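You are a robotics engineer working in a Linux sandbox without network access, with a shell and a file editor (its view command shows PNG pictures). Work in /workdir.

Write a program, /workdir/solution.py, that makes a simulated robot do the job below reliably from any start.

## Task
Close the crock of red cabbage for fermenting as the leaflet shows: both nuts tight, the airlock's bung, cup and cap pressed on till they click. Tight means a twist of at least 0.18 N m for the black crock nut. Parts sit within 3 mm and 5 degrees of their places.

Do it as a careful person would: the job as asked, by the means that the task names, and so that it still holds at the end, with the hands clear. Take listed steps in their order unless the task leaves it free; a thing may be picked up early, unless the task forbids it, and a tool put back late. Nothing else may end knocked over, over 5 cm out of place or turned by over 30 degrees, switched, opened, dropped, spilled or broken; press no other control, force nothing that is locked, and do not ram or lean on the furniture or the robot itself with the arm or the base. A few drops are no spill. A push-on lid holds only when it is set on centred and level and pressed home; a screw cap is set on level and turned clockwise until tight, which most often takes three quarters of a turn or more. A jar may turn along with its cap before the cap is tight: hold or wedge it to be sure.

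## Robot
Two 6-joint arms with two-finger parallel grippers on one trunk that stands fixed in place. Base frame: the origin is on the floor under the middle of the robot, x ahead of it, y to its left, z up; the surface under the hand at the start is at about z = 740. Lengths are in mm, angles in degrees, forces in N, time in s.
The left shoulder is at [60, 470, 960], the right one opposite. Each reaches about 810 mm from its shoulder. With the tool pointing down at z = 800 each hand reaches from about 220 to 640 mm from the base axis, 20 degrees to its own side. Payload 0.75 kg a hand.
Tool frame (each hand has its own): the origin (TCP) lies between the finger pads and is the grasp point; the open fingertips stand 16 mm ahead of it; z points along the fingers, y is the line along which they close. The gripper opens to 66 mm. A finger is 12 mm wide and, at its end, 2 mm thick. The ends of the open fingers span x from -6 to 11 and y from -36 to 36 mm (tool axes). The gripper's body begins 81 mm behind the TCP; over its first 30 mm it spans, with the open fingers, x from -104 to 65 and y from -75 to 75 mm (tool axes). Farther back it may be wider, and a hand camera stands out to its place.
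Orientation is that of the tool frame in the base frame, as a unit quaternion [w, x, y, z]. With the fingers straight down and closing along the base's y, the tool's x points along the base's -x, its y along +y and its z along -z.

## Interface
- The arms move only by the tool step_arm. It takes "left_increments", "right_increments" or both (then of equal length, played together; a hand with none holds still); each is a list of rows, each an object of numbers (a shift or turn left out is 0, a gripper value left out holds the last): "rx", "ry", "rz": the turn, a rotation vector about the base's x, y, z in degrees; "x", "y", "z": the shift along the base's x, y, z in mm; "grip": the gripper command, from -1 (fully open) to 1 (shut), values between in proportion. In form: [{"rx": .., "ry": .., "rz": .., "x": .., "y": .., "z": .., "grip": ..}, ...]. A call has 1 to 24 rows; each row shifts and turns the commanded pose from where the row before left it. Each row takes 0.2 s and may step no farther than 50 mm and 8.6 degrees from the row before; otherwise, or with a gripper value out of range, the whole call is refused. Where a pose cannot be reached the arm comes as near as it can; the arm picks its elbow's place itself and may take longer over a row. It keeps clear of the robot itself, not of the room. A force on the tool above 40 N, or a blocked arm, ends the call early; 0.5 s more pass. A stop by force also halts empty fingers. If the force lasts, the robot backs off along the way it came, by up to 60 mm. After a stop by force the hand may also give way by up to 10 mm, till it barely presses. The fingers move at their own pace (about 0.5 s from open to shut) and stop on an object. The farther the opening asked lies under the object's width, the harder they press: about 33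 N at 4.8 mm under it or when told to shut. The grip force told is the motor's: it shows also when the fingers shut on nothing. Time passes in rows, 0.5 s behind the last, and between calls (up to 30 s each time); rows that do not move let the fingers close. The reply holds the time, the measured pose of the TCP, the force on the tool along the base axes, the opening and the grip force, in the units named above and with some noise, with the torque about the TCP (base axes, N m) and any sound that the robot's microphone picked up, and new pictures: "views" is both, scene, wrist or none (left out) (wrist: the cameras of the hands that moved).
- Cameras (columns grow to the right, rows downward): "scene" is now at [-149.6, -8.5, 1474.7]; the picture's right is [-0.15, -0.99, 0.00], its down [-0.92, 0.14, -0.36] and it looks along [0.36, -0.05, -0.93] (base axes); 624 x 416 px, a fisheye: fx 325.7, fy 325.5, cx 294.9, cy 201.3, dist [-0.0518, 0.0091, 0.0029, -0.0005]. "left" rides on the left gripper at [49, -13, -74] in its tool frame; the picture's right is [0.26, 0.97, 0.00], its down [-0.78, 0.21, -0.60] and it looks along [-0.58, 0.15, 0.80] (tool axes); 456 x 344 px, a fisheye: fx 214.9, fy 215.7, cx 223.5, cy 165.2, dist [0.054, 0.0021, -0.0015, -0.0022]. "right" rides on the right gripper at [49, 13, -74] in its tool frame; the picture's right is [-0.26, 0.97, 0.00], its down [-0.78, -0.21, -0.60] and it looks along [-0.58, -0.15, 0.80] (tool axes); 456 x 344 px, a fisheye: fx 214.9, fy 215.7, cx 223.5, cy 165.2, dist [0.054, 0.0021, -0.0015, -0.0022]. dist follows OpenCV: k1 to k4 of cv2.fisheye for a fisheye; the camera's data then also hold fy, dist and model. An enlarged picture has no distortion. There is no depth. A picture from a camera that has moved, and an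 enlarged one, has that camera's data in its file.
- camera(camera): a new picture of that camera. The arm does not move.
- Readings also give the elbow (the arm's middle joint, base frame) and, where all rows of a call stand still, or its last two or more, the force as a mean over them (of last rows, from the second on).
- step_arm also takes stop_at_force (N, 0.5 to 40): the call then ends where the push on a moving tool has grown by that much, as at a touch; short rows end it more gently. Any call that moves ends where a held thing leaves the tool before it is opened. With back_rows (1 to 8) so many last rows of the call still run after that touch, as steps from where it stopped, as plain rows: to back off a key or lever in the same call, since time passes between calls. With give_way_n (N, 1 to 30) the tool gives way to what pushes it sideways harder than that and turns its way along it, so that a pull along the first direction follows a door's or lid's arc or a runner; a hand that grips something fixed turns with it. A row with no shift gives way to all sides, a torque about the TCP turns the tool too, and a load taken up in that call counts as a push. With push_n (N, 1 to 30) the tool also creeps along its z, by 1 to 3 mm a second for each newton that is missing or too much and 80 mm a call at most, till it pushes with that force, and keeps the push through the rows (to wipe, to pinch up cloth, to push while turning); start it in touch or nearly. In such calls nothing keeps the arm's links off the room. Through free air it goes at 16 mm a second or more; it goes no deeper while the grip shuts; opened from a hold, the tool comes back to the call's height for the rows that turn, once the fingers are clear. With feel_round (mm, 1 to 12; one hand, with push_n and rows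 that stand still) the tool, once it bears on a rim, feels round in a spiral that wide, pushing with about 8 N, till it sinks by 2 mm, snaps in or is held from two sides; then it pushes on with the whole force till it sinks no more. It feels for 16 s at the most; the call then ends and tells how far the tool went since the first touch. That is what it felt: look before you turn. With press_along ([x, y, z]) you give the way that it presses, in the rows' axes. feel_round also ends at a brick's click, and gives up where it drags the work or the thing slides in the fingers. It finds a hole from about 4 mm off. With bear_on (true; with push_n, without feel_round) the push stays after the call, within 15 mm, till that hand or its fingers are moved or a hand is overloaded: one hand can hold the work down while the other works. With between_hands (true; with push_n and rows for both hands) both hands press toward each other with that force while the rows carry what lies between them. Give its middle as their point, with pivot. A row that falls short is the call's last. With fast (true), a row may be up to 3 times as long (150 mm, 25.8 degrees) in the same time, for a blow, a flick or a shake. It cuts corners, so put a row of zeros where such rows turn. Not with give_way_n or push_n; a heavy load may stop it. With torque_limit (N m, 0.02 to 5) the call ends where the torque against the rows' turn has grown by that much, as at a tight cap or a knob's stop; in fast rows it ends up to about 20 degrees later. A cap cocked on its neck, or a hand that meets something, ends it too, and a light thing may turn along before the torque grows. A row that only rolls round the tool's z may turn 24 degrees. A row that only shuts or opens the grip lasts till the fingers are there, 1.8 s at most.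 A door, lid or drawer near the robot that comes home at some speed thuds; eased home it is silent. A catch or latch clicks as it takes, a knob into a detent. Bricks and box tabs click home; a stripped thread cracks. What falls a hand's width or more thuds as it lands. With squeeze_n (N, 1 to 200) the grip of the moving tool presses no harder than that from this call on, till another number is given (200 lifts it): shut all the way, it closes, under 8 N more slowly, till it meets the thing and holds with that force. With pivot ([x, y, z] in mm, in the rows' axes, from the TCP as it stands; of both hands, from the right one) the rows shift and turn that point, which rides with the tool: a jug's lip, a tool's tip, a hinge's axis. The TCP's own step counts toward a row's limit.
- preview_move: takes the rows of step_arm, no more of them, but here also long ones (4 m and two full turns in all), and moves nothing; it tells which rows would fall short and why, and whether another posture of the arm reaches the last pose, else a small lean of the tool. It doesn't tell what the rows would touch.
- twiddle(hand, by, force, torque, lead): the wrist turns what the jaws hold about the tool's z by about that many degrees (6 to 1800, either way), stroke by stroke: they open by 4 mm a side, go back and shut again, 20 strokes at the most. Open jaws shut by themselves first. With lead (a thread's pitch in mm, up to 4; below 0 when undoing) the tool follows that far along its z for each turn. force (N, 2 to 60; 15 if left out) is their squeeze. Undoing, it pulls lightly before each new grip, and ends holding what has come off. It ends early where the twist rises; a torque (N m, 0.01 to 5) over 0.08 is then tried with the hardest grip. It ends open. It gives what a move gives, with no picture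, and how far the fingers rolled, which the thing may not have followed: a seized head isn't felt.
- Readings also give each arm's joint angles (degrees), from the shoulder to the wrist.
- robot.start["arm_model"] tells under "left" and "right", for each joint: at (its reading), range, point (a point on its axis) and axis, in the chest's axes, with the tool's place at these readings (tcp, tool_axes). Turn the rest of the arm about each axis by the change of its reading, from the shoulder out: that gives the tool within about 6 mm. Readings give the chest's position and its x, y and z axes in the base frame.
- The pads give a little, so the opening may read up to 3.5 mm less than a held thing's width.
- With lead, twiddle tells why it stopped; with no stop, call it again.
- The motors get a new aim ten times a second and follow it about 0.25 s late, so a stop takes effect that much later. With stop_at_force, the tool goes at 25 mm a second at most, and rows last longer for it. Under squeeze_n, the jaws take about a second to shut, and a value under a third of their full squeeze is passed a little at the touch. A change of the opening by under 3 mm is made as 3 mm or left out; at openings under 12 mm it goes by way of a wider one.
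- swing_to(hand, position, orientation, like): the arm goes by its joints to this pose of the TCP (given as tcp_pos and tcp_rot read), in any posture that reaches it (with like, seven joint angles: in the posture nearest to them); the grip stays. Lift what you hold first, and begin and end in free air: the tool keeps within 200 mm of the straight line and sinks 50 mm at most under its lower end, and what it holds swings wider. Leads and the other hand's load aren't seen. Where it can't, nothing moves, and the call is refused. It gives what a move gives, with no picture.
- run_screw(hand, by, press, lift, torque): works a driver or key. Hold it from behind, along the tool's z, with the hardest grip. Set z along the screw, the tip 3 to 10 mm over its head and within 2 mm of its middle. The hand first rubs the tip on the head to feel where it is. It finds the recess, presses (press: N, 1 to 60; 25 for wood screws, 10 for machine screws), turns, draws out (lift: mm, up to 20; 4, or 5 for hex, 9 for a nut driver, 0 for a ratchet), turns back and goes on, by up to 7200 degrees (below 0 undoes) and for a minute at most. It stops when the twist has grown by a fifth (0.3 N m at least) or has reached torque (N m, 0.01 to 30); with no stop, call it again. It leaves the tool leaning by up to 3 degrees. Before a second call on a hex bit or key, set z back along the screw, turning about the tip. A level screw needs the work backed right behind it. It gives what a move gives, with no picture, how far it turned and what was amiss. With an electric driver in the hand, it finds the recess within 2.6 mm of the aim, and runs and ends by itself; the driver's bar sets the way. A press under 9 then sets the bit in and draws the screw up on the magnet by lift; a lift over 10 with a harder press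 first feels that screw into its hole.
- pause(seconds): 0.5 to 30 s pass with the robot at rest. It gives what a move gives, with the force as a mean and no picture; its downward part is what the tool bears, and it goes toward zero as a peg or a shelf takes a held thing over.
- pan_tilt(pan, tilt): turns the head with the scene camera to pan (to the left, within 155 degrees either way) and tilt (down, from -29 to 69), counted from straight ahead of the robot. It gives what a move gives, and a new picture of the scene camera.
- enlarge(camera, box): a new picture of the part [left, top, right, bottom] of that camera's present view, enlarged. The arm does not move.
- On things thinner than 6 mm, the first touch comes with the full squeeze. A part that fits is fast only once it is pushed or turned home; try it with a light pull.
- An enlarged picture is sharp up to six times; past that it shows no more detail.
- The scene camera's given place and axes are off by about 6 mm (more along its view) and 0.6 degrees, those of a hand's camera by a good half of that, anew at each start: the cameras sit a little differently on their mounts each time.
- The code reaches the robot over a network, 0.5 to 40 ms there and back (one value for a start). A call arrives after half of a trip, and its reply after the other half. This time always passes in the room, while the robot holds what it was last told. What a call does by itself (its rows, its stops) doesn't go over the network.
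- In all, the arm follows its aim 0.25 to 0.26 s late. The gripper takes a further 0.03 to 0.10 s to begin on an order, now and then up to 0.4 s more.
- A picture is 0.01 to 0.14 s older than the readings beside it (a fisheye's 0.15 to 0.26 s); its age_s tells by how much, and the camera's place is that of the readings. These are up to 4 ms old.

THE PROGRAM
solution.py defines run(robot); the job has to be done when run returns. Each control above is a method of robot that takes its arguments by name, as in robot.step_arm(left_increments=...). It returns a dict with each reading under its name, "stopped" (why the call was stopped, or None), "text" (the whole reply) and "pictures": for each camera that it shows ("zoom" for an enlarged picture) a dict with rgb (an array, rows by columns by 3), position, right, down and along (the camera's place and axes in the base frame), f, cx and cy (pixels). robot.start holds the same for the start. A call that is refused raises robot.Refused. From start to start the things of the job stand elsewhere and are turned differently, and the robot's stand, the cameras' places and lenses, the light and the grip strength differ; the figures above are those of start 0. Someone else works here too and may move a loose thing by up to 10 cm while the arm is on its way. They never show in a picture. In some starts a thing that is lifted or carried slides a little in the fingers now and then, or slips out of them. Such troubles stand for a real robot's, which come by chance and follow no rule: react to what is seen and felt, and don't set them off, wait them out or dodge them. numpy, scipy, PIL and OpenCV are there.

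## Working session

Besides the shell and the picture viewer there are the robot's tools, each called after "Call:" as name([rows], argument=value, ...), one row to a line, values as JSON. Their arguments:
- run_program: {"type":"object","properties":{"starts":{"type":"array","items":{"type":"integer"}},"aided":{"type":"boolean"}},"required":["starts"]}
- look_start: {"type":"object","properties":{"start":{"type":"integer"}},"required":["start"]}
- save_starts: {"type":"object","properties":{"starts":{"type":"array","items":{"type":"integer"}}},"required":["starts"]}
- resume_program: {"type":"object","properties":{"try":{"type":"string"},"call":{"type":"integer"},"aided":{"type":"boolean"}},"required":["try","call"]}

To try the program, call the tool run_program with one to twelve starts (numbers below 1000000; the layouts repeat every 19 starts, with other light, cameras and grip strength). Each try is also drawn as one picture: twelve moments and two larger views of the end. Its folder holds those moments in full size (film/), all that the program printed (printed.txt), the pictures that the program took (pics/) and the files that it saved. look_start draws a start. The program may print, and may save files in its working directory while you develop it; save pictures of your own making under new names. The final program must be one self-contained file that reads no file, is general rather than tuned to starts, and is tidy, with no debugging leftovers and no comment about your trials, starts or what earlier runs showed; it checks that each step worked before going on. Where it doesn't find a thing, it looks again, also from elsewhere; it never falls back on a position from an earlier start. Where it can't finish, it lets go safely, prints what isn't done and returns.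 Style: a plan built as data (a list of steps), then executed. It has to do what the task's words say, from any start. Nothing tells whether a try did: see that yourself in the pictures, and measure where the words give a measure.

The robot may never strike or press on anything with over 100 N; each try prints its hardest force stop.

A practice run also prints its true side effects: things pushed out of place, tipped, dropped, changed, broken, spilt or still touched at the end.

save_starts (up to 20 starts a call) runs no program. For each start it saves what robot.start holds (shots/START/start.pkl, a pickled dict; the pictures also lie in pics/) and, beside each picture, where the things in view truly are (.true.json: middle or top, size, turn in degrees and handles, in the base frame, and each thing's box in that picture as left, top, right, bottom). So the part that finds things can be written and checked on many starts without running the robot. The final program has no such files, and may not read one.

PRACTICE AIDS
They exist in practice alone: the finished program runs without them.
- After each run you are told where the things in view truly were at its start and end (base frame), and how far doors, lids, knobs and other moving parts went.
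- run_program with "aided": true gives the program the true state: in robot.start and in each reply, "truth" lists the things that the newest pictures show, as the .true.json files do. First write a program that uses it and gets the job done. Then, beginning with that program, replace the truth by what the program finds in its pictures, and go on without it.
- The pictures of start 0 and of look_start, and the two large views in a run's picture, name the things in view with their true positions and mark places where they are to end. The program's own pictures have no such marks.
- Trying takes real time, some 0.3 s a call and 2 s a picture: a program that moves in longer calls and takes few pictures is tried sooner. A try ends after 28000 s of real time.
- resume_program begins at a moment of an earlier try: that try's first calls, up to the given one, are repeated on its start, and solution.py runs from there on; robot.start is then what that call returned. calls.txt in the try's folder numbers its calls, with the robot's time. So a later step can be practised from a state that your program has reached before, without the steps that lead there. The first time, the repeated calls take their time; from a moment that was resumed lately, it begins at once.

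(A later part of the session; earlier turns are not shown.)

```bash
cd /workdir && cat parts/f_arm.py parts/g_choose.py
```

```text
# ---------------------------------------------------------------- Keeping clear

class Hand:
    """The hand's bulk at an opening, with what it holds. All but the fingertips keep a wider berth."""

    def __init__(self, width, held=None):
        self.blocks = fingers(width) + HAND_BODY
        berth = [0, 2, 6] * 2 + [8] * len(HAND_BODY)
        if held is not None:
            low, high = held.cloud.min(0), held.cloud.max(0)
            self.blocks.append(Block(carry(held.local, list(product(*zip(low, high))))))
            berth.append(0)
        self.planes = np.concatenate([block.planes - [0, 0, 0, gap] for block, gap in zip(self.blocks, berth)])
        self.firsts = np.cumsum([0] + [len(block.planes) for block in self.blocks[:-1]])
        self.corners = np.concatenate([block.v for block in self.blocks])
        self.berth = np.repeat(berth, 8)

    def room(self, T, cloud):
        """The least gap to the table, the robot's deck and the points of the cloud."""
        corners = carry(T, self.corners)
        gap = (np.minimum(corners[:, 2] - TABLE, ROBOT_DECK.distance(corners) - 6) - self.berth).min()
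        X = carry(inv(T), cloud[((cloud > corners.min(0) - 40) & (cloud < corners.max(0) + 40)).all(1)])
        if len(X):
            gap = min(gap, np.maximum.reduceat(self.planes[:, :3] @ X.T + self.planes[:, 3:], self.firsts).min())
        return gap


def cloud_of(things):
    return np.concatenate([carry(thing.T, thing.cloud) for thing in things] + [np.zeros((0, 3))])


# ---------------------------------------------------------------- Moving an arm

class Arm:
    """Moves one hand to true poses. The aim (the command, as joint angles) allows for droop and friction."""
    FRICTION = np.array([0.12, 1.05, 0.3, 0.12, 0.12, 0.12])
    SCATTER = np.array([0.04, 0.3, 0.5, 0.15, 0.3, 0.15])
    SOFTNESS = np.array([0.45, 0.34, 0.16, 1.6, 0.9, 4])
    REACH = 585

    def __init__(self, sight, side):
        self.sight, self.side, self.frame, self.reply = sight, side, sight.hands[side], sight.robot.start
        self.robot = sight.robot #DEV
        self.aim, self.droop, self.held = self.q, np.array([0, 0.5, 0.2, 0, 0, 0]), None
        self.home = shift(270, 490 * SIDES[side], 1070) @ pointing(0, 10)

    @property
    def q(self):
        return joints(self.side, self.frame.read)

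    @property
    def T(self):
        return self.frame.T

    @property
    def foot(self):
        return (self.held or self).T

    @property
    def width(self):
        return self.sight.widths[self.side]

    def joints_for(self, T):
        return joints(self.side, self.frame.reading_for(T))

    @property
    def parked(self):
        return norm(difference(self.T, self.home)[:3]) < 40

    @property
    def push(self):
        return self.reply[self.side + '_force'][2]

    def send(self, rows, **options):
        for first in range(0, len(rows), 24):
            self.reply = self.sight.ask('step_arm', **{self.side + '_increments': rows[first:first + 24]}, **options)
            if self.reply['stopped']:
                break
        return self.reply['stopped']

    def aim_at(self, aims, stride=40, rest=1, **options):
        """Leads the command through these joint angles."""
        poses, rows = [forward(self.side, aim) for aim in [self.aim, *aims]], []
        for A, B in zip(poses, poses[1:]):
            d = difference(A, B)
            count = int(max(norm(d[:3]) / stride, norm(d[3:]) / 8)) + 1
            rows += [dict(zip(('x', 'y', 'z', 'rx', 'ry', 'rz'), map(float, d / count)))] * count
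        stopped = self.send(rows + [{'x': 0}] * rest, **options)
        self.aim = aims[-1]
        if stopped:
            self.aim = self.q
            raise Trouble('the %s arm was stopped: %s' % (self.side, stopped))

    def follow(self, path, rest=1):
        """Runs through these joint angles in free air."""
        aims, last = [], self.q
        lead = np.clip(self.aim + self.droop - last, -self.FRICTION, self.FRICTION)
        for q in path:
            moves = np.abs(q - last) > self.SCATTER
            lead = np.where(moves, self.FRICTION * np.sign(q - last), lead)
            aims += [q + lead] if aims else [last + lead, q + lead]
            last = np.where(moves, q, last)
        self.aim_at(list(aims - self.droop), rest=rest)
        lead = self.aim + self.droop - self.q
        self.droop -= lead - np.clip(lead, -self.FRICTION, self.FRICTION)

    def anchor(self):
        """Makes sure that the robot's command is the aim: an error in it would swing round with every roll."""
        T = forward(self.side, self.aim)
        self.sight.ask('swing_to', hand=self.side, position=T[:3, 3].tolist(),
                       orientation=np.roll(Rotation.from_matrix(T[:3, :3]).as_quat(), 1).tolist(),
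                       like=list(self.reply[self.side + '_joint angles']))

    def miss(self, T):
        """The shift and turn from the hand's pose to T, at the foot of what it holds."""
        foot = np.eye(4) if self.held is None else self.held.local
        return difference(self.T @ foot, T @ foot)

    def aside(self, T):
        return norm(self.miss(T)[[0, 1, 5]])

    def askew(self, T):
        return norm(self.miss(T)[3:5])

    def mend(self, T, height=False):
        """Joint steps that bring the hand over T, or to its height too. The shoulder rests, as it would stick."""
        J = rates(self.frame.chain(self.frame.read)[0], self.foot[:3, 3])
        weighed = J.T * [1, 1, 0.5 * height, 0.5, 0.5, 2]
        sloth = np.diag([0.1, 1e4, 0.1 if height else 1e4, 0.1, 0.1, 0.1])
        return np.linalg.solve(weighed @ J + sloth, weighed @ self.miss(T))

    def steer(self, T, down=0., gain=0.6, rest=0):
        """Leads the command so far down, and by a share of what the hand lies aside of T."""
        self.aim_at([self.aim + gain * self.mend(T) + self.joints_for(shift(z=-down) @ self.T) - self.q], rest=rest)
        if VERBOSE > 1: print('  steer', self.robot.n, -self.miss(T), self.q[1:3], self.reply[self.side + '_force']) #DEV

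    def line_up(self, T, tolerance):
        for _ in range(7):
            if self.aside(T) < tolerance:
                break
            self.steer(T)

    def lower(self, T, pace=3., force=7.):
        """Goes straight down to T; tells whether it bears on something before."""
        heights, pushes = [-self.miss(T)[2]], []
        for _ in range(int(max(heights[0], 0) / pace) + 12):
            if heights[-1] < 1:
                break
            self.steer(T, np.clip(0.7 * heights[-1], 1, pace))
            heights.append(-self.miss(T)[2])
            pushes.append(self.push)
            if len(pushes) > 2 and np.mean(pushes[-2:]) > force and heights[-3] - heights[-1] < 0.6 * pace:
                return True
        return False

    def relax(self):
        self.aim_at([self.q - self.droop])

    def press(self, T, done):
        """Pushes straight down ever harder, keeping over T, until a little after it is done or the push is firm."""
        pushes, more = [0, 0], 3
        while more and len(pushes) < 36 and np.mean(pushes[-2:]) < 32:
            more -= done()
            J = rates(self.frame.chain(self.frame.read)[0], self.foot[:3, 3])
            try:
                self.aim_at([self.aim - 2 * self.SOFTNESS * np.degrees(J[2]) / 1000 + 0.7 * self.mend(T)], rest=0)
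            except Trouble:
                break
            pushes.append(self.push)
            print('  press', self.robot.n, -self.miss(T), self.reply[self.side + '_force'], self.width) #DEV
        self.relax()

    def line(self, A, B, pace):
        d = difference(A, B)
        count = int(max(norm(d[:3]) / pace, norm(d[3:]) / 5)) + 1
        return [self.joints_for(between(A, B, (k + 1) / count)) for k in range(count)]

    def move(self, T, tolerance=3, pace=12):
        """Goes straight to T, and corrects until it is there."""
        for _ in range(6):
            self.follow(self.line(self.T, T, pace))
            miss = difference(self.T, T)
            if norm(miss[:3] * [1, 1, 0.6]) < tolerance and norm(miss[3:]) < tolerance:
                break
        return miss

    def sink(self, T):
        """Comes down to T in one go, which leaves the joints' slack taken up for going on down."""
        self.follow(self.line(self.T, T, 6))

    def rise(self, height, tolerance=8):
        self.move(self.within_reach(shift(z=height) @ self.T), tolerance, 8)

    def within_reach(self, T):
        wrist = T[:3, 3] - 200 * T[:3, 2] - shoulder(self.side)
        excess = max(0, norm(wrist[:2]) - np.sqrt(max(self.REACH ** 2 - wrist[2] ** 2, 0)))
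        return shift(*-excess * unit(wrist[:2])) @ T

    def ascent(self, T, height, room):
        """The corners of a way up from T to the height. It first steps out from under what would be in the way."""
        def corners(aside):
            out = self.within_reach(shift(*aside) @ T)
            return [T, out, self.within_reach(shift(z=max(0, height - T[2, 3])) @ out)]

        def least_room(way):
            return min(room(between(A, B, share)) for A, B in zip(way, way[1:])
                       for share in np.linspace(1, 0, int(norm(difference(A, B)[:3]) / 15) + 1, endpoint=False))
        need, best = min(12, room(T)) - 2, None
        for aside in [(0, 0)] + [far * way[:2] for far in (25, 50, 90) for way in np.roll(circle(8), 4, 0)]:
            gap = least_room(corners(aside))
            best = max(best or (gap, 0, 0), (gap, *aside))
            if gap > need:
                break
        return corners(best[1:])

    def travel(self, T, tolerance=6):
        """Goes up, across and down to T, as low as is clear of all things."""
        self.anchor()
        room = partial(Hand(self.width, self.held).room, cloud=cloud_of(self.sight.known(self.held)))
        need = np.clip(min(room(self.T), room(T)) + 4, 12, 25)
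        for height in range(760, 1200, 30):
            up, down = self.ascent(self.T, height, room), self.ascent(T, height, room)[::-1]
            qa, qb = self.joints_for(up[-1]), self.joints_for(down[0])
            count = int(max(np.abs(qb - qa).max() / 4, norm(difference(up[-1], down[0])[:3]) / 22)) + 1
            across = qa + (qb - qa) * (0.5 - 0.5 * np.cos(np.linspace(0, np.pi, count + 1)[1:, None]))
            if all(room(self.frame.true(forward(self.side, q))) > need for q in across):
                break
        rising, falling = [[q for A, B in zip(way, way[1:]) for q in self.line(A, B, 15)] for way in (up, down)]
        self.follow(rising + list(across) + falling, rest=2)
        miss = difference(self.T, T)
        if norm(miss[:3]) > tolerance:
            miss = self.move(T, tolerance)
        if norm(miss[:3]) > 20:
            raise Trouble('the %s hand falls short by %.0f mm' % (self.side, norm(miss[:3])))

    def grips(self, thing):
        return -4 < thing.kind.grip.width - self.width < thing.kind.grip.give

    @property
    def squashes(self):
        """Whether the held thing is pressed out of the shape by which it is known."""
        return self.held.kind.grip.soft and self.width < self.held.kind.grip.width - 3.5

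    def hold(self, thing):
        self.held, self.frame.load = thing, thing.kind.mass if thing else 0
        self.frame.absorb(0)
        if thing:
            thing.attach(self.frame)

    def open(self, width):
        self.send([{'grip': float(np.clip(1 - width / 33, -1, 1))}, {'x': 0}])

    def release(self):
        """Opens as wide as there is room for."""
        cloud, widths = cloud_of(self.sight.known(self.held)), np.minimum(self.width + np.array([30, 22, 16, 12]), OPEN)
        self.open(next((width for width in widths if Hand(width).room(self.T, cloud) > 2), self.width + 9))
        self.hold(None)

    def shut(self, squeeze=200):
        self.send([{'grip': 1}] + [{'x': 0}] * 3, squeeze_n=squeeze)

    def park(self):
        if not self.parked:
            self.travel(self.home, 20)


# ---------------------------------------------------------------- Choosing arm and grasp

LEANS = np.arange(-180, 180, 7.5)
YAWS = np.arange(0, 360, 15)
OPEN = 66
Way = namedtuple('Way', 'cost side thing grasp goal')
Stop = namedtuple('Stop', 'T cost blockers')


def grasps(grip):
    """The hand's poses on a thing, by hold, lean and yaw."""
    pad = shift(-2.8, 0, grip.depth - 16)
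    holds = [[shift(0, side * grip.offset, height) @ pointing(0, lean) @ pad for lean in LEANS]
             for height in grip.heights for side in ((1, -1) if grip.offset else (0,))]
    return np.array([turn('z', yaw) for yaw in YAWS]) @ np.array(holds)[:, :, None]


def posture_costs(side, poses, lift):
    """How awkward it is to come down on each of these poses from `lift` above. A stretched arm is unsteady."""
    flat = poses.reshape(-1, 4, 4)
    low, high = joints(side, flat), joints(side, shift(z=lift) @ flat)
    costs = strain(low) + 0.5 * strain(high) + (low[:, 3] / 120) ** 2 + (low[:, 5] / 200) ** 2
    costs += (np.maximum(70 - low[:, 2], 0) / 17) ** 2
    return costs.reshape(poses.shape[:-2])


def room_costs(poses, costs, hand, cloud):
    """Adds how tight it is for the hand at each pose. As a last resort it may use up a little of its berth."""
    costs = np.where((poses[..., 2, :3] @ hand.corners.T + poses[..., 2, 3:]).min(-1) > TABLE + 0.5, costs, np.inf)
    for k in map(tuple, np.argwhere(np.isfinite(costs))):
        gap = hand.room(poses[k], cloud)
        if gap > -2:
            gap = min(gap, hand.room(shift(z=35) @ poses[k], cloud))
        costs[k] += 4 / (gap + 0.5) if gap > 0.3 else 6.5 - 5 * gap if gap > -2 else np.inf
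    return costs


def opening(grip):
    return min(OPEN, grip.width + 14)


class Chooser:
    """Finds the hand and grasp that take a thing to its goal, if need be by way of a stop on the table."""

    def __init__(self, sight, thing, goal, lift):
        self.sight, self.thing, self.goal, self.grip = sight, thing, goal, thing.kind.grip
        self.grasps, self.tilt = grasps(self.grip), thing.lying if thing.tilt > 45 else 0
        self.level = np.eye(4) if thing.kind.period else turn('z', heading(thing.T[2, :2]))
        self.picks = self.costs(thing.T @ self.level, 50, opening(self.grip))
        self.puts = self.costs(goal, lift, self.grip.width + 7, np.where(abs(LEANS) < 70, (LEANS / 40) ** 2, np.inf)[:, None])
        for costs in self.puts.values():
            costs[2:] = np.inf

    def costs(self, T, lift, width=None, extra=0, gone=()):
        """For each hand, what each grasp costs on the thing at T. Without a width, room is not minded."""
        poses, found = T @ self.grasps, {}
        for side in SIDES:
            costs = posture_costs(side, poses, lift) + 6 * poses[..., 2, 1] ** 2 + extra
            if width:
                cloud = np.r_[cloud_of(self.sight.known(self.thing, *gone)), carry(T, self.thing.cloud)]
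                costs = room_costs(poses, costs, Hand(width), cloud)
            found[side] = costs
        return found

    def hop(self, picks, puts, goal):
        """The best way from a pick to a put with one hold."""
        ways = []
        for side in SIDES:
            put = puts[side]
            if self.thing.kind.period:
                total = picks[side] + np.minimum(put, np.roll(put, len(YAWS) // 2, -1))
            else:
                total = picks[side] + put.min(-1, keepdims=True)
            best = np.unravel_index(total.argmin(), total.shape)
            ways.append(Way(total[best], side, self.thing, self.level @ self.grasps[best], goal))
        return min(ways, key=lambda way: way.cost)

    def stops(self, reserved):
        """Places on the table that a hand fit to pick and one fit to put both reach. Much smaller things may make way."""
        thing, found = self.thing, []
        places = np.array([xy for xy in product(range(260, 720, 12), range(-400, 400, 12))
                           if self.sight.inside_table(xy) > thing.radius / 2 + 25])
        for costs in (self.picks, self.puts):
            places = places[np.any([(norm(places - shoulder(side)[:2], axis=1) < 745) & np.isfinite(costs[side].min())
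                                    for side in SIDES], 0)]
        small = [other for other in self.sight.known() if other.kind.grip and other.parent is None
                 and other.radius < 0.5 * thing.radius and not other.tilt > 45]
        clouds = [np.r_[cloud_of(self.sight.known(thing, *small)), reserved]] + [cloud_of([other]) for other in small]
        trees = [cKDTree(cloud[:, :2]) for cloud in clouds]
        for yaw in range(0, 360 if self.tilt else thing.kind.period or 1, 30) if len(places) else ():
            T = thing.resting((0, 0), self.tilt, yaw)
            plan = carry(T, thing.cloud)[:, :2]
            plan = plan[np.unique((plan / 10).round(), axis=0, return_index=True)[1]]
            gaps = np.array([tree.query(places[:, None] + plan, distance_upper_bound=60)[0].min(1) for tree in trees])
            for xy, gap in zip(places, gaps.T):
                blockers = [other for other, near in zip(small, gap[1:] <= 11) if near]
                if gap[0] > 11:
                    found.append(Stop(shift(*xy) @ T, 1.5 + 8 / (gap[gap > 11].min() - 8) + 2.5 * len(blockers), blockers))
        return [found[k] for k in np.random.default_rng(0).permutation(len(found))[:700]]

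    def by_stop(self, stop, width=None, extra=0):
        there = self.costs(stop.T, 50, width, extra, stop.blockers)
        first = self.hop(self.picks, there, stop.T)
        return first._replace(cost=first.cost + stop.cost + self.hop(there, self.puts, self.goal).cost)

    def detour(self, reserved=np.zeros((0, 3))):
        """The first move of the best way by a stop: that of the thing itself, or of another that has to make way."""
        alone, width = self.thing.resting((600, 0), self.tilt), opening(self.grip)
        bare = room_costs(alone @ self.grasps, np.zeros(self.grasps.shape[:3]), Hand(width), carry(alone, self.thing.cloud))
        likely = sorted(self.stops(reserved), key=lambda stop: self.by_stop(stop, extra=bare).cost)[:36:3]
        way, stop = min([(self.by_stop(stop, width), stop) for stop in likely], key=lambda pair: pair[0].cost,
                        default=(Way(np.inf, *[None] * 4), None))
        if np.isfinite(way.cost) and stop.blockers:
            taken = carry(stop.T @ np.diag([1.2, 1.2, 1, 1]), self.thing.cloud)
            first = Chooser(self.sight, stop.blockers[0], shift(*self.goal[:2, 3], TABLE + 170), 20).detour(taken)
            return first._replace(cost=way.cost if np.isfinite(first.cost) else np.inf)
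        return way

    def best(self):
        way = self.hop(self.picks, self.puts, self.goal)
        if way.cost > 6.5:
            way = min(way, self.detour(), key=lambda way: way.cost)
        if not np.isfinite(way.cost):
            raise Trouble('no grasp reaches the ' + self.thing.name)
        return way
```

```bash
cd /workdir && cat parts/g_wind.py parts/h_work.py parts/z_run.py
```

```text
# ---------------------------------------------------------------- Turning a nut

class Winder:
    """Turns a nut clockwise in strokes about its stud. The shoulder rests, as it would stick where it turns back."""
    GAP, PITCH, SNUG = 42, 1.0, 0.22
    SHARES = np.linspace(0, 1, 13)

    def __init__(self, sight, arms, nut, seat):
        self.sight, self.nut, self.seat = sight, nut, seat
        self.home, self.bias, self.share, self.excess = self.place, np.zeros(6), 0, 0
        hand, cloud = Hand(self.GAP), cloud_of(sight.known(nut))
        for self.lean, self.arm in product(range(0, 55, 3), arms):
            self.half = min(75, np.degrees(np.arccos(1 - 14 / max(14, 200 * np.sin(np.radians(self.lean))))))
            middle = self.arm.joints_for(self.hand_at(self.home, 0.7 * self.half, self.lean))
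            if middle[2] > 52:
                self.plan(middle[1])
                if np.isfinite(strain(self.path)).all() and min(hand.room(T, cloud) for T in self.poses) > 0:
                    return
        raise Trouble('no hand can turn the ' + nut.name)

    @property
    def place(self):
        return np.r_[self.nut.centre[:2], (self.nut.parent.T @ self.seat)[2, 3] + 14]

    @property
    def gap(self):
        """How far the nut stands over its seat."""
        return self.nut.local[2, 3] - self.seat[2, 3]

    def hand_at(self, place, yaw, lean):
        azimuth = heading(self.home - shoulder(self.arm.side))
        return shift(*place) @ pointing(azimuth + yaw, lean) @ shift(-2.8, 0, -10.5)

    def plan(self, level):
        """Lays out a stroke with the shoulder at this angle. It draws the nut a little toward where it first was."""
        pull, self.poses = np.clip(0.5 * (self.home - self.place), -1.2, 1.2), []
        for share in self.SHARES:
            at, yaw, lean = self.place + share * pull, self.half * (1 - 2 * share), self.lean
            for _ in range(3):
                a, b = [self.arm.joints_for(self.hand_at(at, yaw, lean + more))[1] for more in (0, 1)]
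                lean -= np.clip((a - level) / (b - a), -6, 6)
            self.poses.append(self.hand_at(at, yaw, lean))
        self.path = np.array([self.arm.joints_for(T) for T in self.poses])

    def aims(self, start, end):
        """The commands from one share of the stroke to another."""
        way = np.clip(np.gradient(self.path, axis=0) / 0.15, -1, 1) * (1 if end > start else -1)
        aims = self.path + way * Arm.FRICTION + self.bias
        aims[:, 1] = self.arm.aim[1]
        return list(interp1d(self.SHARES, aims, axis=0)(np.linspace(start, end, int(11.9 * abs(end - start)) + 2)))

    def look(self):
        sight, side = self.sight, self.arm.side
        pic = sight.picture(side, carry(self.nut.T, self.nut.cloud), 45)
        sight.observe(pic, side, self.nut.root, ON_TABLE, True)
        sight.insist(self.nut, sight.observe(pic, side, self.nut, IN_HAND))

    def approach(self):
        arm = self.arm
        arm.open(self.GAP)
        arm.travel(arm.within_reach(shift(z=40) @ self.poses[0]))
        self.look()
        self.plan(self.path[0, 1])
        arm.move(arm.within_reach(shift(z=35) @ self.poses[0]), 4)
        arm.sink(shift(z=14) @ self.poses[0])
        arm.line_up(self.poses[0], 1.5)
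        arm.lower(self.poses[0], 5)
        arm.aim_at([arm.aim - [0, 0.6, 0, 0, 0, 0]])

    def grip(self, squeeze):
        """Swings back, and grips the nut where it is now seen."""
        arm = self.arm
        if self.share:
            arm.aim_at(self.aims(self.share, 0), rest=0)
        self.look()
        self.plan(arm.q[1])
        for _ in range(5):
            if norm(arm.miss(self.poses[0])[:3] * [1, 1, 0.4]) < 1:
                break
            arm.aim_at([arm.aim + 0.6 * arm.mend(self.poses[0], True)], rest=0)
        self.bias += arm.aim - self.aims(0, 0)[0]
        arm.shut(squeeze)

    def stroke(self, squeeze, pace, enough):
        """Turns in steps of `pace` degrees. Tells whether the twists beyond a snug one have summed up to enough."""
        arm, shares = self.arm, np.linspace(0, 1, int(2 * self.half / pace) + 2)
        self.grip(squeeze)
        twists = []
        for start, self.share in zip(shares, shares[1:]):
            arm.aim_at(self.aims(start, self.share)[int(start > 0):], rest=0)
            self.twist = arm.reply[arm.side + '_ft_torque'][2]
            twists.append(self.twist)
            self.excess = max(0, self.excess + self.twist - self.SNUG)
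            if self.excess > enough:
                break
        print('  stroke', self.sight.robot.n, 'gap %.1f' % self.gap, 'drift', (self.place - self.home)[:2].round(1), twists, arm.width) #DEV
        arm.open(self.GAP)
        self.nut.absorb(np.r_[0, 0, -self.PITCH * self.share * self.half / 180, 0, 0, 0])
        self.nut.loosen((0, 0, 0.2, 0, 0, 0))
        self.nut.parent.loosen((1.5, 1.5, 0, 0, 0, 1))
        return self.excess > enough

    def run_down(self):
        if not any(self.gap < 0.9 or self.stroke(20, 40, 0.08) for _ in range(int(2000 / self.half))):
            raise Trouble('the %s does not go down its stud' % self.nut.name)

    def tighten(self):
        if not any(self.stroke(200, 8, 0.33) for _ in range(int(500 / self.half))) or self.gap > 1.8:
            raise Trouble('the %s does not get tight' % self.nut.name)


# ---------------------------------------------------------------- The job

# The thing goes onto another, to a seat in that one's frame. The heights count from the seat: at `entry` it begins
# to go in; it is let go at `drop`, or else lowered till it bears, which is at `stop` before it is turned or pressed.
Step = namedtuple('Step', 'action thing onto seat entry drop stop', defaults=(0, 0, 0))
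LEFT_STUD, RIGHT_STUD = shift(STUD, 0, 119.3), shift(-STUD, 0, 119.3)
PLAN = [
    Step('lay', 'press', 'crock', shift(z=55), entry=52),
    Step('lay', 'weight', 'press', shift(z=5.07), entry=37, drop=11),
    Step('lay', 'gasket', 'crock', shift(z=100.7), entry=6, drop=5.5),
    Step('lay', 'lid', 'crock', shift(z=109.3), entry=23.4),
    Step('screw_on', 'left nut', 'crock', LEFT_STUD, entry=13.4, stop=6),
    Step('screw_on', 'right nut', 'crock', RIGHT_STUD, entry=13.4, stop=6),
    Step('tighten', 'right nut', 'crock', RIGHT_STUD),
    Step('tighten', 'left nut', 'crock', LEFT_STUD),
    Step('tighten', 'right nut', 'crock', RIGHT_STUD),
    Step('press_home', 'bung', 'lid', shift(z=15.4), entry=13.1, stop=8),
    Step('press_home', 'cup', 'bung', shift(z=8), entry=16, stop=6),
    Step('lay', 'float', 'cup', shift(z=28), entry=34, drop=13),
    Step('press_home', 'cap', 'cup', shift(z=52), entry=10, stop=3),
]


class Job:
    def __init__(self, robot):
        self.robot, self.sight = robot, Sight(robot)
        self.things = self.sight.things
        self.arms = {side: Arm(self.sight, side) for side in SIDES}
        self.seat = self.origin = self.winder = None

    def parts(self, step):
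        return self.things[step.thing], self.things[step.onto]

    # Finding things

    def begin(self):
        """Finds everything, and learns how the arms and cameras lie from their readings."""
        self.park()
        self.sight.cameras['scene'].local = camera_pose(self.sight.ask('pan_tilt', pan=0, tilt=48)['pictures']['scene'])
        self.survey()
        for arm in self.arms.values():
            for width in (24, OPEN):
                arm.open(width)
                self.sight.see_fingers(arm.side)
            self.calibrate(arm)

    def calibrate(self, arm):
        crock, sign = self.things['crock'], SIDES[arm.side]
        for back, aside, height, azimuth, lean in ((150, 150, 1010, -40, 15), (130, 60, 960, -75, 25),
                                                   (170, 40, 930, -10, 10), (60, 130, 940, -40, -10)):
            T = shift(crock.T[0, 3] - back, crock.T[1, 3] + sign * aside, height) @ pointing(sign * azimuth, lean)
            arm.travel(arm.within_reach(T), 20)
            pic = self.sight.picture(arm.side, carry(self.sight.cameras[arm.side].T, circle(8) + [0, 0, 0.9]), 0)
            for thing in sorted(self.sight.known(self.things['leaflet']), key=lambda thing: -thing.radius):
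                self.sight.observe(pic, arm.side, thing)
        arm.park()

    def park(self):
        if self.winder:
            self.winder.arm.rise(50)
        self.winder = None
        for arm in self.arms.values():
            arm.park()

    def survey(self):
        """With the arms out of the way, checks where everything is, and looks for what isn't there."""
        self.park()
        sight = self.sight
        pic, colours = sight.overview()
        for thing in self.things.values():
            if thing.parent is None and not (thing.known and (
                    sight.observe(pic, 'scene', thing, ON_TABLE, True) > GOOD_FIT
                    or sight.look('scene', thing, ON_TABLE, True) > GOOD_FIT)):
                sight.find(thing, pic, colours)
        crock = self.things['crock']
        if crock.known and crock.T[1, 0] < 0:
            crock.spin(180)

    # Taking things up and putting them down

    def fetch(self, step):
        """Gives the arm that holds the thing in a way fit for the step."""
        thing, onto = self.parts(step)
        for _ in range(7):
            self.survey()
            if not (thing.known and onto.root.known):
                raise Trouble('the %s is not found' % (onto.root if thing.known else thing).name)
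            for arm in self.arms.values():
                if arm.held is thing:
                    return arm
            goal = shift(z=step.drop) @ onto.T @ step.seat
            way = Chooser(self.sight, thing, goal, step.entry - step.drop + 12).best()
            arm = self.arms[way.side]
            self.pick(arm, way.thing, way.grasp)
            if way.goal is goal:
                return arm
            self.set_down(arm, way.goal)
        raise Trouble('no hold on the %s fits' % thing.name)

    def pick(self, arm, thing, grasp):
        grip, sight = thing.kind.grip, self.sight
        arm.open(opening(grip))
        arm.travel(arm.within_reach(shift(z=55) @ thing.T @ grasp))
        sight.expect(arm.side, thing)
        arm.move(arm.within_reach(shift(z=50) @ thing.T @ grasp), 5)
        arm.sink(shift(z=24) @ thing.T @ grasp)
        sight.expect(arm.side, thing)
        arm.line_up(thing.T @ grasp, 1.5)
        arm.lower(thing.T @ grasp, 6)
        sight.expect(arm.side, thing)
        arm.line_up(thing.T @ grasp, 0.8)
        arm.shut()
        print('gripped', thing.name, arm.width, arm.reply[arm.side + '_grip_force']) #DEV
        if not arm.grips(thing):
            raise Trouble('the %s is not between the fingers' % thing.name)
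        if self.clicked():
            raise Trouble('the %s has clicked home in the grip' % thing.name)
        self.origin = thing.T
        arm.hold(thing)
        thing.loosen(IN_HAND)
        arm.rise(45)
        if not arm.squashes:
            sight.look(arm.side, thing, IN_HAND)

    def let_go(self, arm, onto=None):
        """Opens the hand and draws it up. Tells whether the thing is seen to stay."""
        thing = arm.held
        arm.release()
        thing.attach(onto)
        thing.loosen((1, 1, 5, 1, 1, 1))
        if onto:
            onto.root.loosen((1.5, 1.5, 0, 0, 0, 1))
        seen = []
        for height in (25, 40):
            arm.rise(height)
            seen.append(self.sight.look(arm.side, thing, IN_HAND))
        print('laid', thing.name, difference(np.eye(4), thing.local), seen) #DEV
        return max(seen) > GOOD_FIT

    def set_down(self, arm, goal):
        T = goal @ inv(arm.held.local)
        arm.travel(arm.within_reach(shift(z=30) @ T))
        arm.lower(shift(z=-8) @ T, 5)
        arm.relax()
        self.let_go(arm)

    # Setting a thing onto another

    def best_turn(self, arm, step):
        """Of the turns about its axis that leave the thing the same on its seat, the handiest."""
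        thing, onto = self.parts(step)
        turns = np.array([turn('z', yaw) for yaw in range(0, 360, thing.kind.period or 10)])
        poses = shift(z=step.drop) @ onto.T @ step.seat @ turns @ inv(thing.local)
        costs = posture_costs(arm.side, poses, step.entry - step.drop + 12)
        roomy = room_costs(poses, costs, Hand(arm.width + 4), cloud_of(self.sight.known(thing)))
        return turns[(roomy if np.isfinite(roomy.min()) else costs).argmin()]

    def over(self, step, height):
        """The hand's pose that holds the thing so high over its seat."""
        thing, onto = self.parts(step)
        return onto.T @ shift(z=height) @ self.seat @ inv(thing.local)

    def check(self, arm, step):
        """Looks again where the held thing and the one that takes it are."""
        thing, onto = self.parts(step)
        if not arm.grips(thing):
            raise Trouble('the %s has slipped out of the fingers' % thing.name)
        sight, seen = self.sight, 0
        pic = sight.picture('scene', cloud_of([thing, onto.root]))
        if not arm.squashes:
            unsure = sight.look(arm.side, thing, IN_HAND) < GOOD_FIT
            sight.observe(pic, 'scene', thing, IN_HAND if unsure else None)
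        for target, doubt, whole in [(onto.root, ON_TABLE, True)] + [(onto, IN_HAND, False)] * (onto is not onto.root):
            near = sight.look(arm.side, target, doubt, whole)
            seen = max(seen, near, sight.observe(pic, 'scene', target, doubt if near < GOOD_FIT else None, whole))
        print('offset', difference(onto.T @ self.seat, thing.T)) #DEV
        sight.insist(onto, seen)

    def sits(self, step, height, tilt=5):
        """Whether the thing is centred and level over its seat, and no more than so high."""
        thing, onto = self.parts(step)
        T = inv(onto.T @ step.seat) @ thing.T
        return norm(T[:2, 3]) < 3.5 and T[2, 3] < height + 3 and angle(T[:3, 2], (0, 0, 1)) < tilt

    def insert(self, step, tilt=5):
        """Fetches the thing and lowers it into its place. Gives the arm, which still holds it."""
        arm = self.fetch(step)
        self.seat = step.seat @ self.best_turn(arm, step)
        arm.travel(arm.within_reach(self.over(step, step.entry + 40)))
        for tries in range(5):
            self.check(arm, step)
            if arm.aside(self.over(step, 0)) > 4:
                arm.move(arm.within_reach(self.over(step, step.entry + 40)), 4)
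            arm.sink(self.over(step, step.entry + 18))
            self.check(arm, step)
            arm.line_up(self.over(step, 0), 1.5)
            arm.lower(self.over(step, step.entry + 7))
            self.check(arm, step)
            if arm.askew(self.over(step, 0)) < tilt / 2 + tries / 2:
                arm.line_up(self.over(step, 0), 0.5)
                if arm.lower(self.over(step, step.drop or -6), 2.5):
                    arm.relax()
                self.check(arm, step)
                if self.clicked() or self.sits(step, step.drop + step.stop, tilt):
                    return arm
            arm.move(arm.within_reach(self.over(step, step.entry + 40)), 4)
        raise Trouble('the %s does not go into its place' % step.thing)

    def leave(self, arm, step, height=0):
        """Lets go, and sees that the thing sits. What can't be made out there is looked for all over the table."""
        thing, onto = self.parts(step)
        if not self.let_go(arm, onto):
            self.park()
            left_at = thing.local
            if not (self.sight.look('scene', thing, IN_HAND) > GOOD_FIT or self.sight.find(thing, *self.sight.overview())):
                thing.put(shift(z=-step.drop) @ left_at, IN_HAND, onto)
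                thing.known = True
        if not self.sits(step, height):
            thing.attach(None)
            raise Trouble('the %s does not sit in its place' % thing.name)

    # The actions of the plan

    def lay(self, step):
        thing, onto = self.parts(step)
        self.leave(self.insert(step), step)
        level = shift(*thing.local[:2, 3]) @ step.seat @ turn('z', heading(thing.local[:2, 0]))
        thing.put(level, (0.7, 0.7, 0.3, 0.3, 0.3, 0.5), onto)

    def screw_on(self, step):
        thing, onto = self.parts(step)
        if thing.parent is not onto:
            self.leave(self.insert(step), step, step.stop)
        self.wind(step).run_down()

    def tighten(self, step):
        self.wind(step).tighten()

    def wind(self, step):
        """Gives a winder whose hand is ready at the step's nut."""
        if not (self.winder and self.winder.nut.name == step.thing):
            self.survey()
            self.winder = Winder(self.sight, self.arms.values(), self.things[step.thing], step.seat)
            print('winder', self.winder.arm.side, self.winder.lean, self.winder.half) #DEV
            self.winder.approach()
        return self.winder

    def clicked(self):
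        return [sound for sound in self.sight.sounds if sound in ('snap', 'click', 'pop')][-1:] in (['snap'], ['click'])

    def press_home(self, step):
        thing, onto = self.parts(step)
        if not self.clicked():
            arm = self.insert(step, 3.5)
            arm.press(self.over(step, 0), self.clicked)
            if self.let_go(arm, onto) and self.clicked() and thing.name != 'cup' and not self.sits(step, 0, 2.5):
                self.tamp(arm, thing)
        if not self.clicked():
            thing.attach(None)
            raise Trouble('the %s has not clicked' % step.thing)
        thing.put(step.seat, (0.3, 0.3, 0.3, 0.8, 0.8, 0.1), onto)

    def tamp(self, arm, thing):
        """Levels a thing that has clicked home askew, with the fingertips on its high side."""
        high = -unit((thing.T[:3, 2] - thing.parent.T[:3, 2])[:2])
        top = carry(thing.T, 2 * thing.middle) + np.r_[11 * high, 0]
        T = pose(arm.T[:3, :3], top) @ shift(-3, 0, -16)
        arm.open(0)
        arm.move(shift(z=25) @ T)
        arm.sink(shift(z=10) @ T)
        arm.line_up(T, 1)
        arm.lower(shift(z=-8) @ T)
        arm.press(T, lambda: True)
        arm.rise(40)

    # Carrying out the plan

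    def carry_out(self, step):
        self.sight.sounds.clear()
        self.persist(lambda: getattr(self, step.action)(step))

    def persist(self, action):
        for tries in range(7):
            self.sight.enough = max(0.2, GOOD_FIT - 0.07 * tries)
            try:
                if tries:
                    self.recover(afresh=tries % 2 == 0)
                return action()
            except Trouble as trouble:
                print('Trouble:', trouble)
        raise Trouble('too many tries')

    def recover(self, afresh):
        """Draws the hands back. To begin afresh, it puts what they still hold back where it came from."""
        self.winder = None
        for arm in self.arms.values():
            thing = arm.held
            if not thing or self.clicked() or not arm.grips(thing):
                arm.release()
                if thing:
                    thing.attach(None)
                    thing.known = self.clicked()
            if not arm.parked:
                arm.rise(50)
            if arm.held and afresh:
                self.set_down(arm, self.origin)

    def withdraw(self):
        self.recover(afresh=True)
        self.park()


def run(robot):
    job, to_do = Job(robot), list(PLAN)
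    try:
        job.persist(job.begin)
        while to_do:
            job.carry_out(to_do[0])
            to_do.pop(0)
    except Trouble as trouble:
        print('Giving up:', trouble)
    try:
        job.persist(job.withdraw)
    except Trouble:
        print('Not done: take the hands clear')
    for step in to_do:
        print('Not done:', step.action.replace('_', ' '), 'the', step.thing)
```

```bash
cd /workdir && cat src/wrap.py build.py sub.py steps.py sec.sh; cat tmp/y1.py; cat replay.py refit.py
```

```text
# ======================= development only
import pickle, base64, zlib, time, traceback
np.set_printoptions(precision=2, suppress=True, linewidth=200)
import builtins, io
_print, LOG, SHORT = builtins.print, open('dev.txt', 'w'), []
def print(*a, **k):
    b = io.StringIO(); _print(*a, file=b, **k); t = b.getvalue()
    if 'experiment' in globals() or __name__ == '__main__': _print(t, end='')
    elif t.startswith(('Not done', 'Giving', 'Traceback', 'CPU')): SHORT.append(t)
    if not LOG.closed: LOG.write(t); LOG.flush()
class Spy:
    def __init__(s, robot):
        s.r, s.start, s.Refused, s.n, s.truth, s.log, s.where, s.busy = robot, robot.start, robot.Refused, CALL0, {}, [], {}, ''
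    def __getattr__(s, name):
        if name.startswith('__'): raise AttributeError(name)
        def call(**k):
            if name != 'enlarge': flush()
            r = getattr(s.r, name)(**k); s.n += 1
            for t in r.get('truth') or []: s.truth[(t['name'], t['centre'][1] > 1e9)] = (s.n, t)
            if r.get('truth'): s.last_truth = r['truth']
            for t in r.get('truth') or []:
                nm = t['name'].split()[-1]
                if nm != 'nut' and 'yaw' in t:
                    o = s.where.get(nm)
                    if o and nm != getattr(s, 'busy', '') and norm(np.subtract(o[1], t['centre'])) > 3.5: print('   MOVED %s %s -> %s between %d and %d' % (nm, o[1], t['centre'], o[0], s.n))
                    s.where[nm] = (s.n, t['centre'])
            s.log.append((s.n, name, k, {a: b for a, b in r.items() if a != 'pictures'}))
            if name not in ('enlarge', 'camera', 'pan_tilt'):
                extra = [l for l in r['text'].split('\n') if not any(l.startswith(p) for p in ('t:', 'left_', 'right_', 'chest', 'head pan', 'truth', 'left joints allow', 'right joints allow')) and 'stops so far' not in l]
                if any(e.strip() for e in extra): print('   [%d %s] %s' % (s.n, name, ' | '.join(extra)[:400]))
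            return r
        return call
_observe, _picture = Sight.observe, Sight.picture
SHOWN = {'pic': None}
FITS = []
def plain(o):
    if isinstance(o, (Lathe, Block, Placed, Picture)): return {'__c': type(o).__name__, **{k: plain(v.astype(np.uint8) if k == 'rgb' else {} if k == 'slopes' else v) for k, v in o.__dict__.items() if k not in ('shown', 'pixels')}}
    return type(o)(map(plain, o)) if type(o) in (list, tuple) else o
def unplain(o):
    if isinstance(o, dict) and '__c' in o:
        x = object.__new__(globals()[o['__c']]); x.__dict__.update({k: v.astype(np.float32) if k == 'rgb' else unplain(v) for k, v in o.items()})
        if o['__c'] == 'Picture': x.pixels = np.dstack([x.rgb, speckle_of(x.rgb)])
        return x
    return type(o)(map(unplain, o)) if type(o) in (list, tuple) else o
def dumps_fit(args): return pickle.dumps(plain(args))
def flush():
    for S in OPENED:
        if S['tag']:
            cv2.imwrite('v%04d_%s.jpg' % (S['n'], S['cam']), S['im'][..., ::-1], [1, 88])
            if VERBOSE: print('   v%04d %s %s' % (S['n'], S['cam'], ' '.join(S['tag'])))
    OPENED.clear()
OPENED = []
def picture(self, camera, X, margin=6):
    pic = _picture(self, camera, X, margin)
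    if pic is not None: pic.shown = dict(n=self.robot.n, cam=camera, tag=[], im=pic.rgb.astype(np.uint8)); OPENED.append(pic.shown)
    return pic
def observe(self, pic, camera, thing, *a):
    where = thing.seen_from(self.cameras[camera])[0]
    snap = dict(things={t.name: (t.T, getattr(t.parent, 'name', None)) for t in self.known(*[]) + [thing]}, hands={k: (h.read, h.errors, h.load) for k, h in self.hands.items()}, cam=self.cameras[camera].T, widths=dict(self.widths))
    ok = _observe(self, pic, camera, thing, *a)
    if pic is not None and hasattr(pic, 'shown'):
        SHOWN = pic.shown
        fit = self.last_fit
        FITS.append(dict(n=SHOWN['n'], cam=camera, name=thing.name, a=a, q=fit.quality, S=self.last_S, f=pic.f, c=pic.c, snap=snap))
        if not SHOWN['tag']: cv2.imwrite('p%04d.jpg' % SHOWN['n'], pic.rgb[..., ::-1].astype(np.uint8), [1, 95, cv2.IMWRITE_JPEG_SAMPLING_FACTOR, cv2.IMWRITE_JPEG_SAMPLING_FACTOR_444])
        SHOWN['tag'].append('%s:%.2f' % (thing.name[:3], fit.quality) + ('(%.1f,%.1f)' % (norm(fit.nudge[:3]), norm(fit.nudge[3:])) if fit.quality > GOOD_FIT else ''))
        if fit.outline is not None:
            at = where @ nudge(fit.nudge); w = fit.outline.match(at, 1.5)[1]
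            for p, k in zip(pic.pixel(carry(at, fit.outline.X)), w):
                cv2.circle(SHOWN['im'], (int(p[0] * 16), int(p[1] * 16)), 14, (0, 255, 255) if k > .3 else (255, 0, 255), -1, cv2.LINE_AA, 4)
    return ok
Sight.observe, Sight.picture = observe, picture
def versus(job, *names):
    out = []
    for t in getattr(job.robot, 'last_truth', []):
        k = t['name'].split()[-1]
        ths = [th for th in job.sight.known() if th.name.split()[-1] == k and (not names or th.name in names)]
        if k == 'leaflet': continue
        if not ths:
            if not names: out.append(k + ' UNKNOWN')
            continue
        th = min(ths, key=lambda th: norm(th.centre - t['centre']))
        if names and k == 'nut' and norm(th.centre - t['centre']) > 40: continue
        out.append('%s %s t%.0f/%.0f' % (k, (th.centre - t['centre']).round(0).astype(int).tolist(), th.tilt, t['tilt']) + (' @%s %s' % (t['centre'], t['foot_top_z']) if names else ''))
    if out: print('   vs truth:', '; '.join(out))
def traced(cls, name, after=None):
    old = getattr(cls, name)
    def new(self, *a, **k):
        print('>> %d %s %s' % (self.robot.n, name, ' '.join(getattr(x, 'name', None) or getattr(x, 'side', None) or getattr(x, 'thing', '') for x in a if isinstance(x, (Thing, Arm, Step)))))
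        if name in SAVE_AT: save(self, a, name); self.robot.where.pop(self.robot.busy, 0); self.robot.busy = a[0].thing
        try: return old(self, *a, **k)
        finally:
            flush()
            if after: after(self, *a)
    setattr(cls, name, new)
def state(job):
    fr = [{k: v for k, v in f.__dict__.items() if k in ('local', 'errors', 'read', 'load', 'known', 'index')} for f in job.sight.belief.frames]
    F = job.sight.belief.frames
    return dict(n=job.robot.n, P=job.sight.belief.P, fr=fr, par=[F.index(f.parent) if getattr(f, 'parent', None) is not None else None for f in F],
                table=job.sight.table, mounts=job.sight.mounts, widths=job.sight.widths,
                lenses={c: {**{k: v for k, v in l.items() if k != 'rgb'}, 'shape': np.shape(l['rgb'])} for c, l in job.sight.lenses.items()},
                arms={s: dict(aim=a.aim, droop=a.droop, held=a.held and a.held.name) for s, a in job.arms.items()},
                job={k: v for k, v in job.__dict__.items() if k not in ('robot', 'sight', 'things', 'arms', 'winder')})
def save(job, a, name):
    pickle.dump(state(job), open('state_%04d_%s.pkl' % (job.robot.n, name), 'wb'))
def restore(robot):
    SS = pickle.loads(zlib.decompress(base64.b64decode(STATE)))
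    if 'left_tcp_pos' not in robot.start: robot.start = {k: v for k, v in robot.pause(seconds=.5).items() if k != 'pictures'}
    S = min(SS, key=lambda S: sum(norm(S['fr'][i]['read'][:3, 3] - robot.start[s + '_tcp_pos']) for i, s in ((0, 'left'), (2, 'right'))))
    robot.n += S['n']
    robot.start = {**robot.start, 'pictures': {c: {**l, 'rgb': np.zeros(l['shape'], np.uint8)} for c, l in S['lenses'].items()}}
    job = Job(robot); W = job.sight; F = W.belief.frames
    W.belief.P, W.table, W.mounts, W.widths = S['P'], S['table'], S['mounts'], S['widths']
    for f, d, p in zip(F, S['fr'], S['par']):
        f.__dict__.update(d)
        if isinstance(f, HandFrame): f.absorb(0)
        else: f.parent = None if p is None else F[p]
    for s, a in job.arms.items():
        d = S['arms'][s]; a.aim, a.held = d['aim'], d['held'] and job.things[d['held']]; a.droop = d.get('droop', a.droop)
    job.__dict__.update(S['job'])
    return job
SAVE_AT = ('carry_out',)
traced(Job, 'survey', lambda job, *a: VERBOSE and versus(job))
traced(Job, 'pick', lambda job, arm, thing, *a: versus(job, thing.name))
for name in ('check', 'leave'): traced(Job, name, lambda job, arm, step, *a: versus(job, step.thing, step.onto))
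for name in ('carry_out', 'set_down', 'recover', 'calibrate', 'tamp'): traced(Job, name)
traced(Job, 'withdraw', lambda job: (job.survey(), save(job, 0, 'end')))
_run = run
def run(robot):
    spy = Spy(robot)
    try: (experiment if 'experiment' in globals() else _run)(spy)
    except Exception: print(traceback.format_exc()[-1200:])
    flush(); pickle.dump(FITS, open('fits.pkl', 'wb')); print('CPU %.0f s' % time.process_time()); LOG.close(); _print(''.join(SHORT)[-500:]); pickle.dump(spy.log, open('log.pkl', 'wb'))
#!/usr/bin/env python3
"""build.py [final] [exp=src/x.py] [state=runs/../state.pkl] [quiet]"""
import sys,glob,zlib,base64,pickle
A=dict((a.split('=')+[1])[:2] for a in sys.argv[1:])
s=''.join(open(f).read() for f in sorted(glob.glob('/workdir/parts/*.py')))
if 'final' in A: s=''.join(l for l in s.splitlines(True) if '#DEV' not in l)
else:
    raw=pickle.dumps([pickle.load(open(f,'rb')) for f in A['state'].split(',')]) if 'state' in A else None
    s+='\n\nVERBOSE=%r\nCALL0=%d\nSTATE=%r\n'%(int(A.get('v',0)),0,base64.b64encode(zlib.compress(raw)) if raw else None)
    s+=open('/workdir/src/wrap.py').read()
    if 'exp' in A: s+='\n'+open(A['exp']).read()
compile(s,'solution.py','exec');open('/workdir/solution.py','w').write(s);print(len(s.splitlines()),'lines')
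def sub(f,*pairs):
    f='/workdir/parts/'+f+'.py' if '/' not in f else f
    s=open(f).read()
    for a,b in pairs:
        assert s.count(a)==1,(f,s.count(a),a); s=s.replace(a,b)
    open(f,'w').write(s)
def cut(f,start,end,new):
    f='/workdir/parts/'+f+'.py' if '/' not in f else f
    s=open(f).read();assert s.count(start)==1,(s.count(start),start);i=s.index(start);j=s.index(end,i+1) if end else len(s)
    open(f,'w').write(s[:i]+new+s[j:])
"""steps.py RUN : calls per step, troubles"""
import sys,glob,re
for d in sorted(glob.glob('runs/%s_start*'%sys.argv[1]),key=lambda d:int(d.split('start')[1])):
    out=[];last=None;extra=[]
    for l in open(d+'/dev.txt'):
        m=re.match(r'>> (\d+) (carry_out|withdraw) ?(.*)',l)
        if m:
            if last: out.append('%s:%d%s'%(last[1],int(m[1])-last[0],''.join(extra)))
            last=(int(m[1]),''.join(w[:3] for w in m[3].split()));extra=[]
        elif l.startswith('Trouble'):
            t='['+l[9:].strip().replace('the ','')[:42]+']'
            if extra and extra[-1].startswith(t): extra[-1]+='*'
            else: extra.append(t)
        elif 'MOVED' in l: extra.append('{%s}'%l.split()[1])
        elif ' tamp' in l: extra.append('(tamp)')
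        elif 'set_down' in l: extra.append('~')
        elif l.startswith(('Traceback','Not done')): extra.append('!')
    print(d[5:],' '.join(out),''.join(extra))
#!/bin/bash
# sec.sh RUN START from to
awk "/carry_out $4/&&f{exit} /carry_out $3/{f=1} f" runs/$1_start$2/dev.txt | sed 's/np.float64//g; s/\([0-9]\.[0-9][0-9]\)[0-9]*/\1/g' | cut -c1-${W:-200}
from replay import *
ims=[]
for d in sorted(glob.glob('runs/03[57]_*')):
    R,W,TT=opened(d);pic,col=W.overview()
    for k in('leaflet','crock'): W.find(W.things[k],pic,col)
    th=W.things['crock'];e=(heading(th.T[:2,0])-TT['crock']['yaw']+90)%180-90
    z=W.picture('scene',np.r_[circle(8), [[0, 0, 0.7], [0, 0, -0.7]]] * (th.radius + 12)+th.centre+[0,0,36]);q=W.observe(z,'scene',th)
    print(d[5:],'%.1f %.2f'%(e,q),end='; ',flush=True)
    ims.append(cv2.resize(draw(z,[(W.last_fit,th.seen_from(W.cameras['scene'])[0])])[130:500,20:604],(400,253)))
cv2.imwrite('tmp/m.png',np.vstack([np.hstack(ims[i:i+4]) for i in range(8,16,4)])[...,::-1])
from dev import *
from PIL import Image
def pic_of(d,name):
    j=json.load(open(f'{d}/pics/{name}.json'));j['rgb']=np.array(Image.open(f'{d}/pics/{name}.png').convert('RGB'));return j
class Replay:
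    """answers enlarge with the recorded zoom whose box is most alike, among calls lo..hi"""
    def __init__(s,d,lo=0,hi=32):
        s.d=d;s.L=L=pickle.load(open(d+'/log.pkl','rb'));s.lo,s.hi=lo,hi
        s.start=dict(L[0][3]);s.start['pictures']={c:pic_of(d,'000_'+c) for c in('left','right','scene')}
        s.files=sorted(glob.glob(d+'/pics/*_zoom.png'),key=lambda f:int(f.split('/')[-1].split('_')[0]));s.zooms=[l for l in L if l[1]=='enlarge']
        s.pan=[l for l in L if l[1]=='pan_tilt'][0]
    def enlarge(s,camera,box):
        k=min((k for k,l in enumerate(s.zooms) if s.lo<=l[0]<=s.hi and l[2]['camera']==camera),key=lambda k:norm(np.subtract(s.zooms[k][2]['box'],box)))
        return {'pictures':{'zoom':pic_of(s.d,s.files[k].split('/')[-1][:-4])}}
def opened(d):
    R=Replay(d);W=Sight(R)
    for h in SIDES: W.hands[h].take_reading(tool_pose(R.pan[3],h))
    W.cameras['scene'].local=camera_pose(pic_of(d,R.files[0].split('/')[-1][:-4]))
    return R,W,truth_things(W,R.pan[3]['truth'])
from dev import *
class _R: pass
_r=_R();_r.start=pickle.load(open('/workdir/shots/0/start.pkl','rb'));W=Sight(_r)
def fits(d): return pickle.load(open(d+'/fits.pkl','rb'))
def setup(d,f):
    s=f['snap'];W.widths=s['widths']
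    for k,(read,err,load) in s['hands'].items(): h=W.hands[k];h.read,h.errors,h.load=read,err,load;h.absorb(0)
    c=W.cameras[f['cam']];c.local=s['cam'] if c.parent is None else inv(c.parent.T)@s['cam']
    for t in W.things.values(): t.known=t.name in s['things'];t.parent=None
    for k,(T,p) in s['things'].items(): W.things[k].local=T
    for k,(T,p) in s['things'].items():
        if p: W.things[k].parent=W.things[p];W.things[k].local=inv(s['things'][p][0])@T
    pic=Picture(dict(rgb=cv2.imread(d+'/p%04d.jpg'%f['n'])[...,::-1],right=[1,0,0],down=[0,1,0],along=[0,0,1],position=[0,0,0],f=f['f'],cx=f['c'][0]+.5,cy=f['c'][1]+.5))
    th=W.things[f['name']];whole=len(f['a'])>1 and f['a'][1]
    return pic,th,inv(s['cam'])@th.T,whole
def refit(d,f,extra=0):
    pic,th,where,whole=setup(d,f)
    fit=fit_shape(pic,th.shape(whole),where,f['S']+extra,W.in_the_way(f['cam'],th,whole))
    return fit,pic,where
def show(d,f,size=400):
    fit,pic,where=refit(d,f);im=draw(pic,[(fit,where@nudge(fit.nudge))]);k=size/max(im.shape[:2]);im=cv2.resize(im,None,fx=k,fy=k,interpolation=cv2.INTER_AREA)
    out=np.zeros((size,size,3),np.uint8);out[:im.shape[0],:im.shape[1]]=im[:size,:size]
    cv2.putText(out,'%s %d %s %.2f>%.2f'%(d.split('start')[1],f['n'],f['name'],f['q'],fit.quality),(3,14),0,.5,(255,0,255),1);return out
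def sheet(ims,cols=4,path='tmp/m.png'):
    ims=ims+[0*ims[0]]*(-len(ims)%cols);cv2.imwrite(path,np.vstack([np.hstack(ims[i:i+cols]) for i in range(0,len(ims),cols)])[...,::-1])
def pick(run,start,n,name):
    d='runs/%s_start%d'%(run,start);return d,[f for f in fits(d) if f['n']==n and f['name']==name][0]
```

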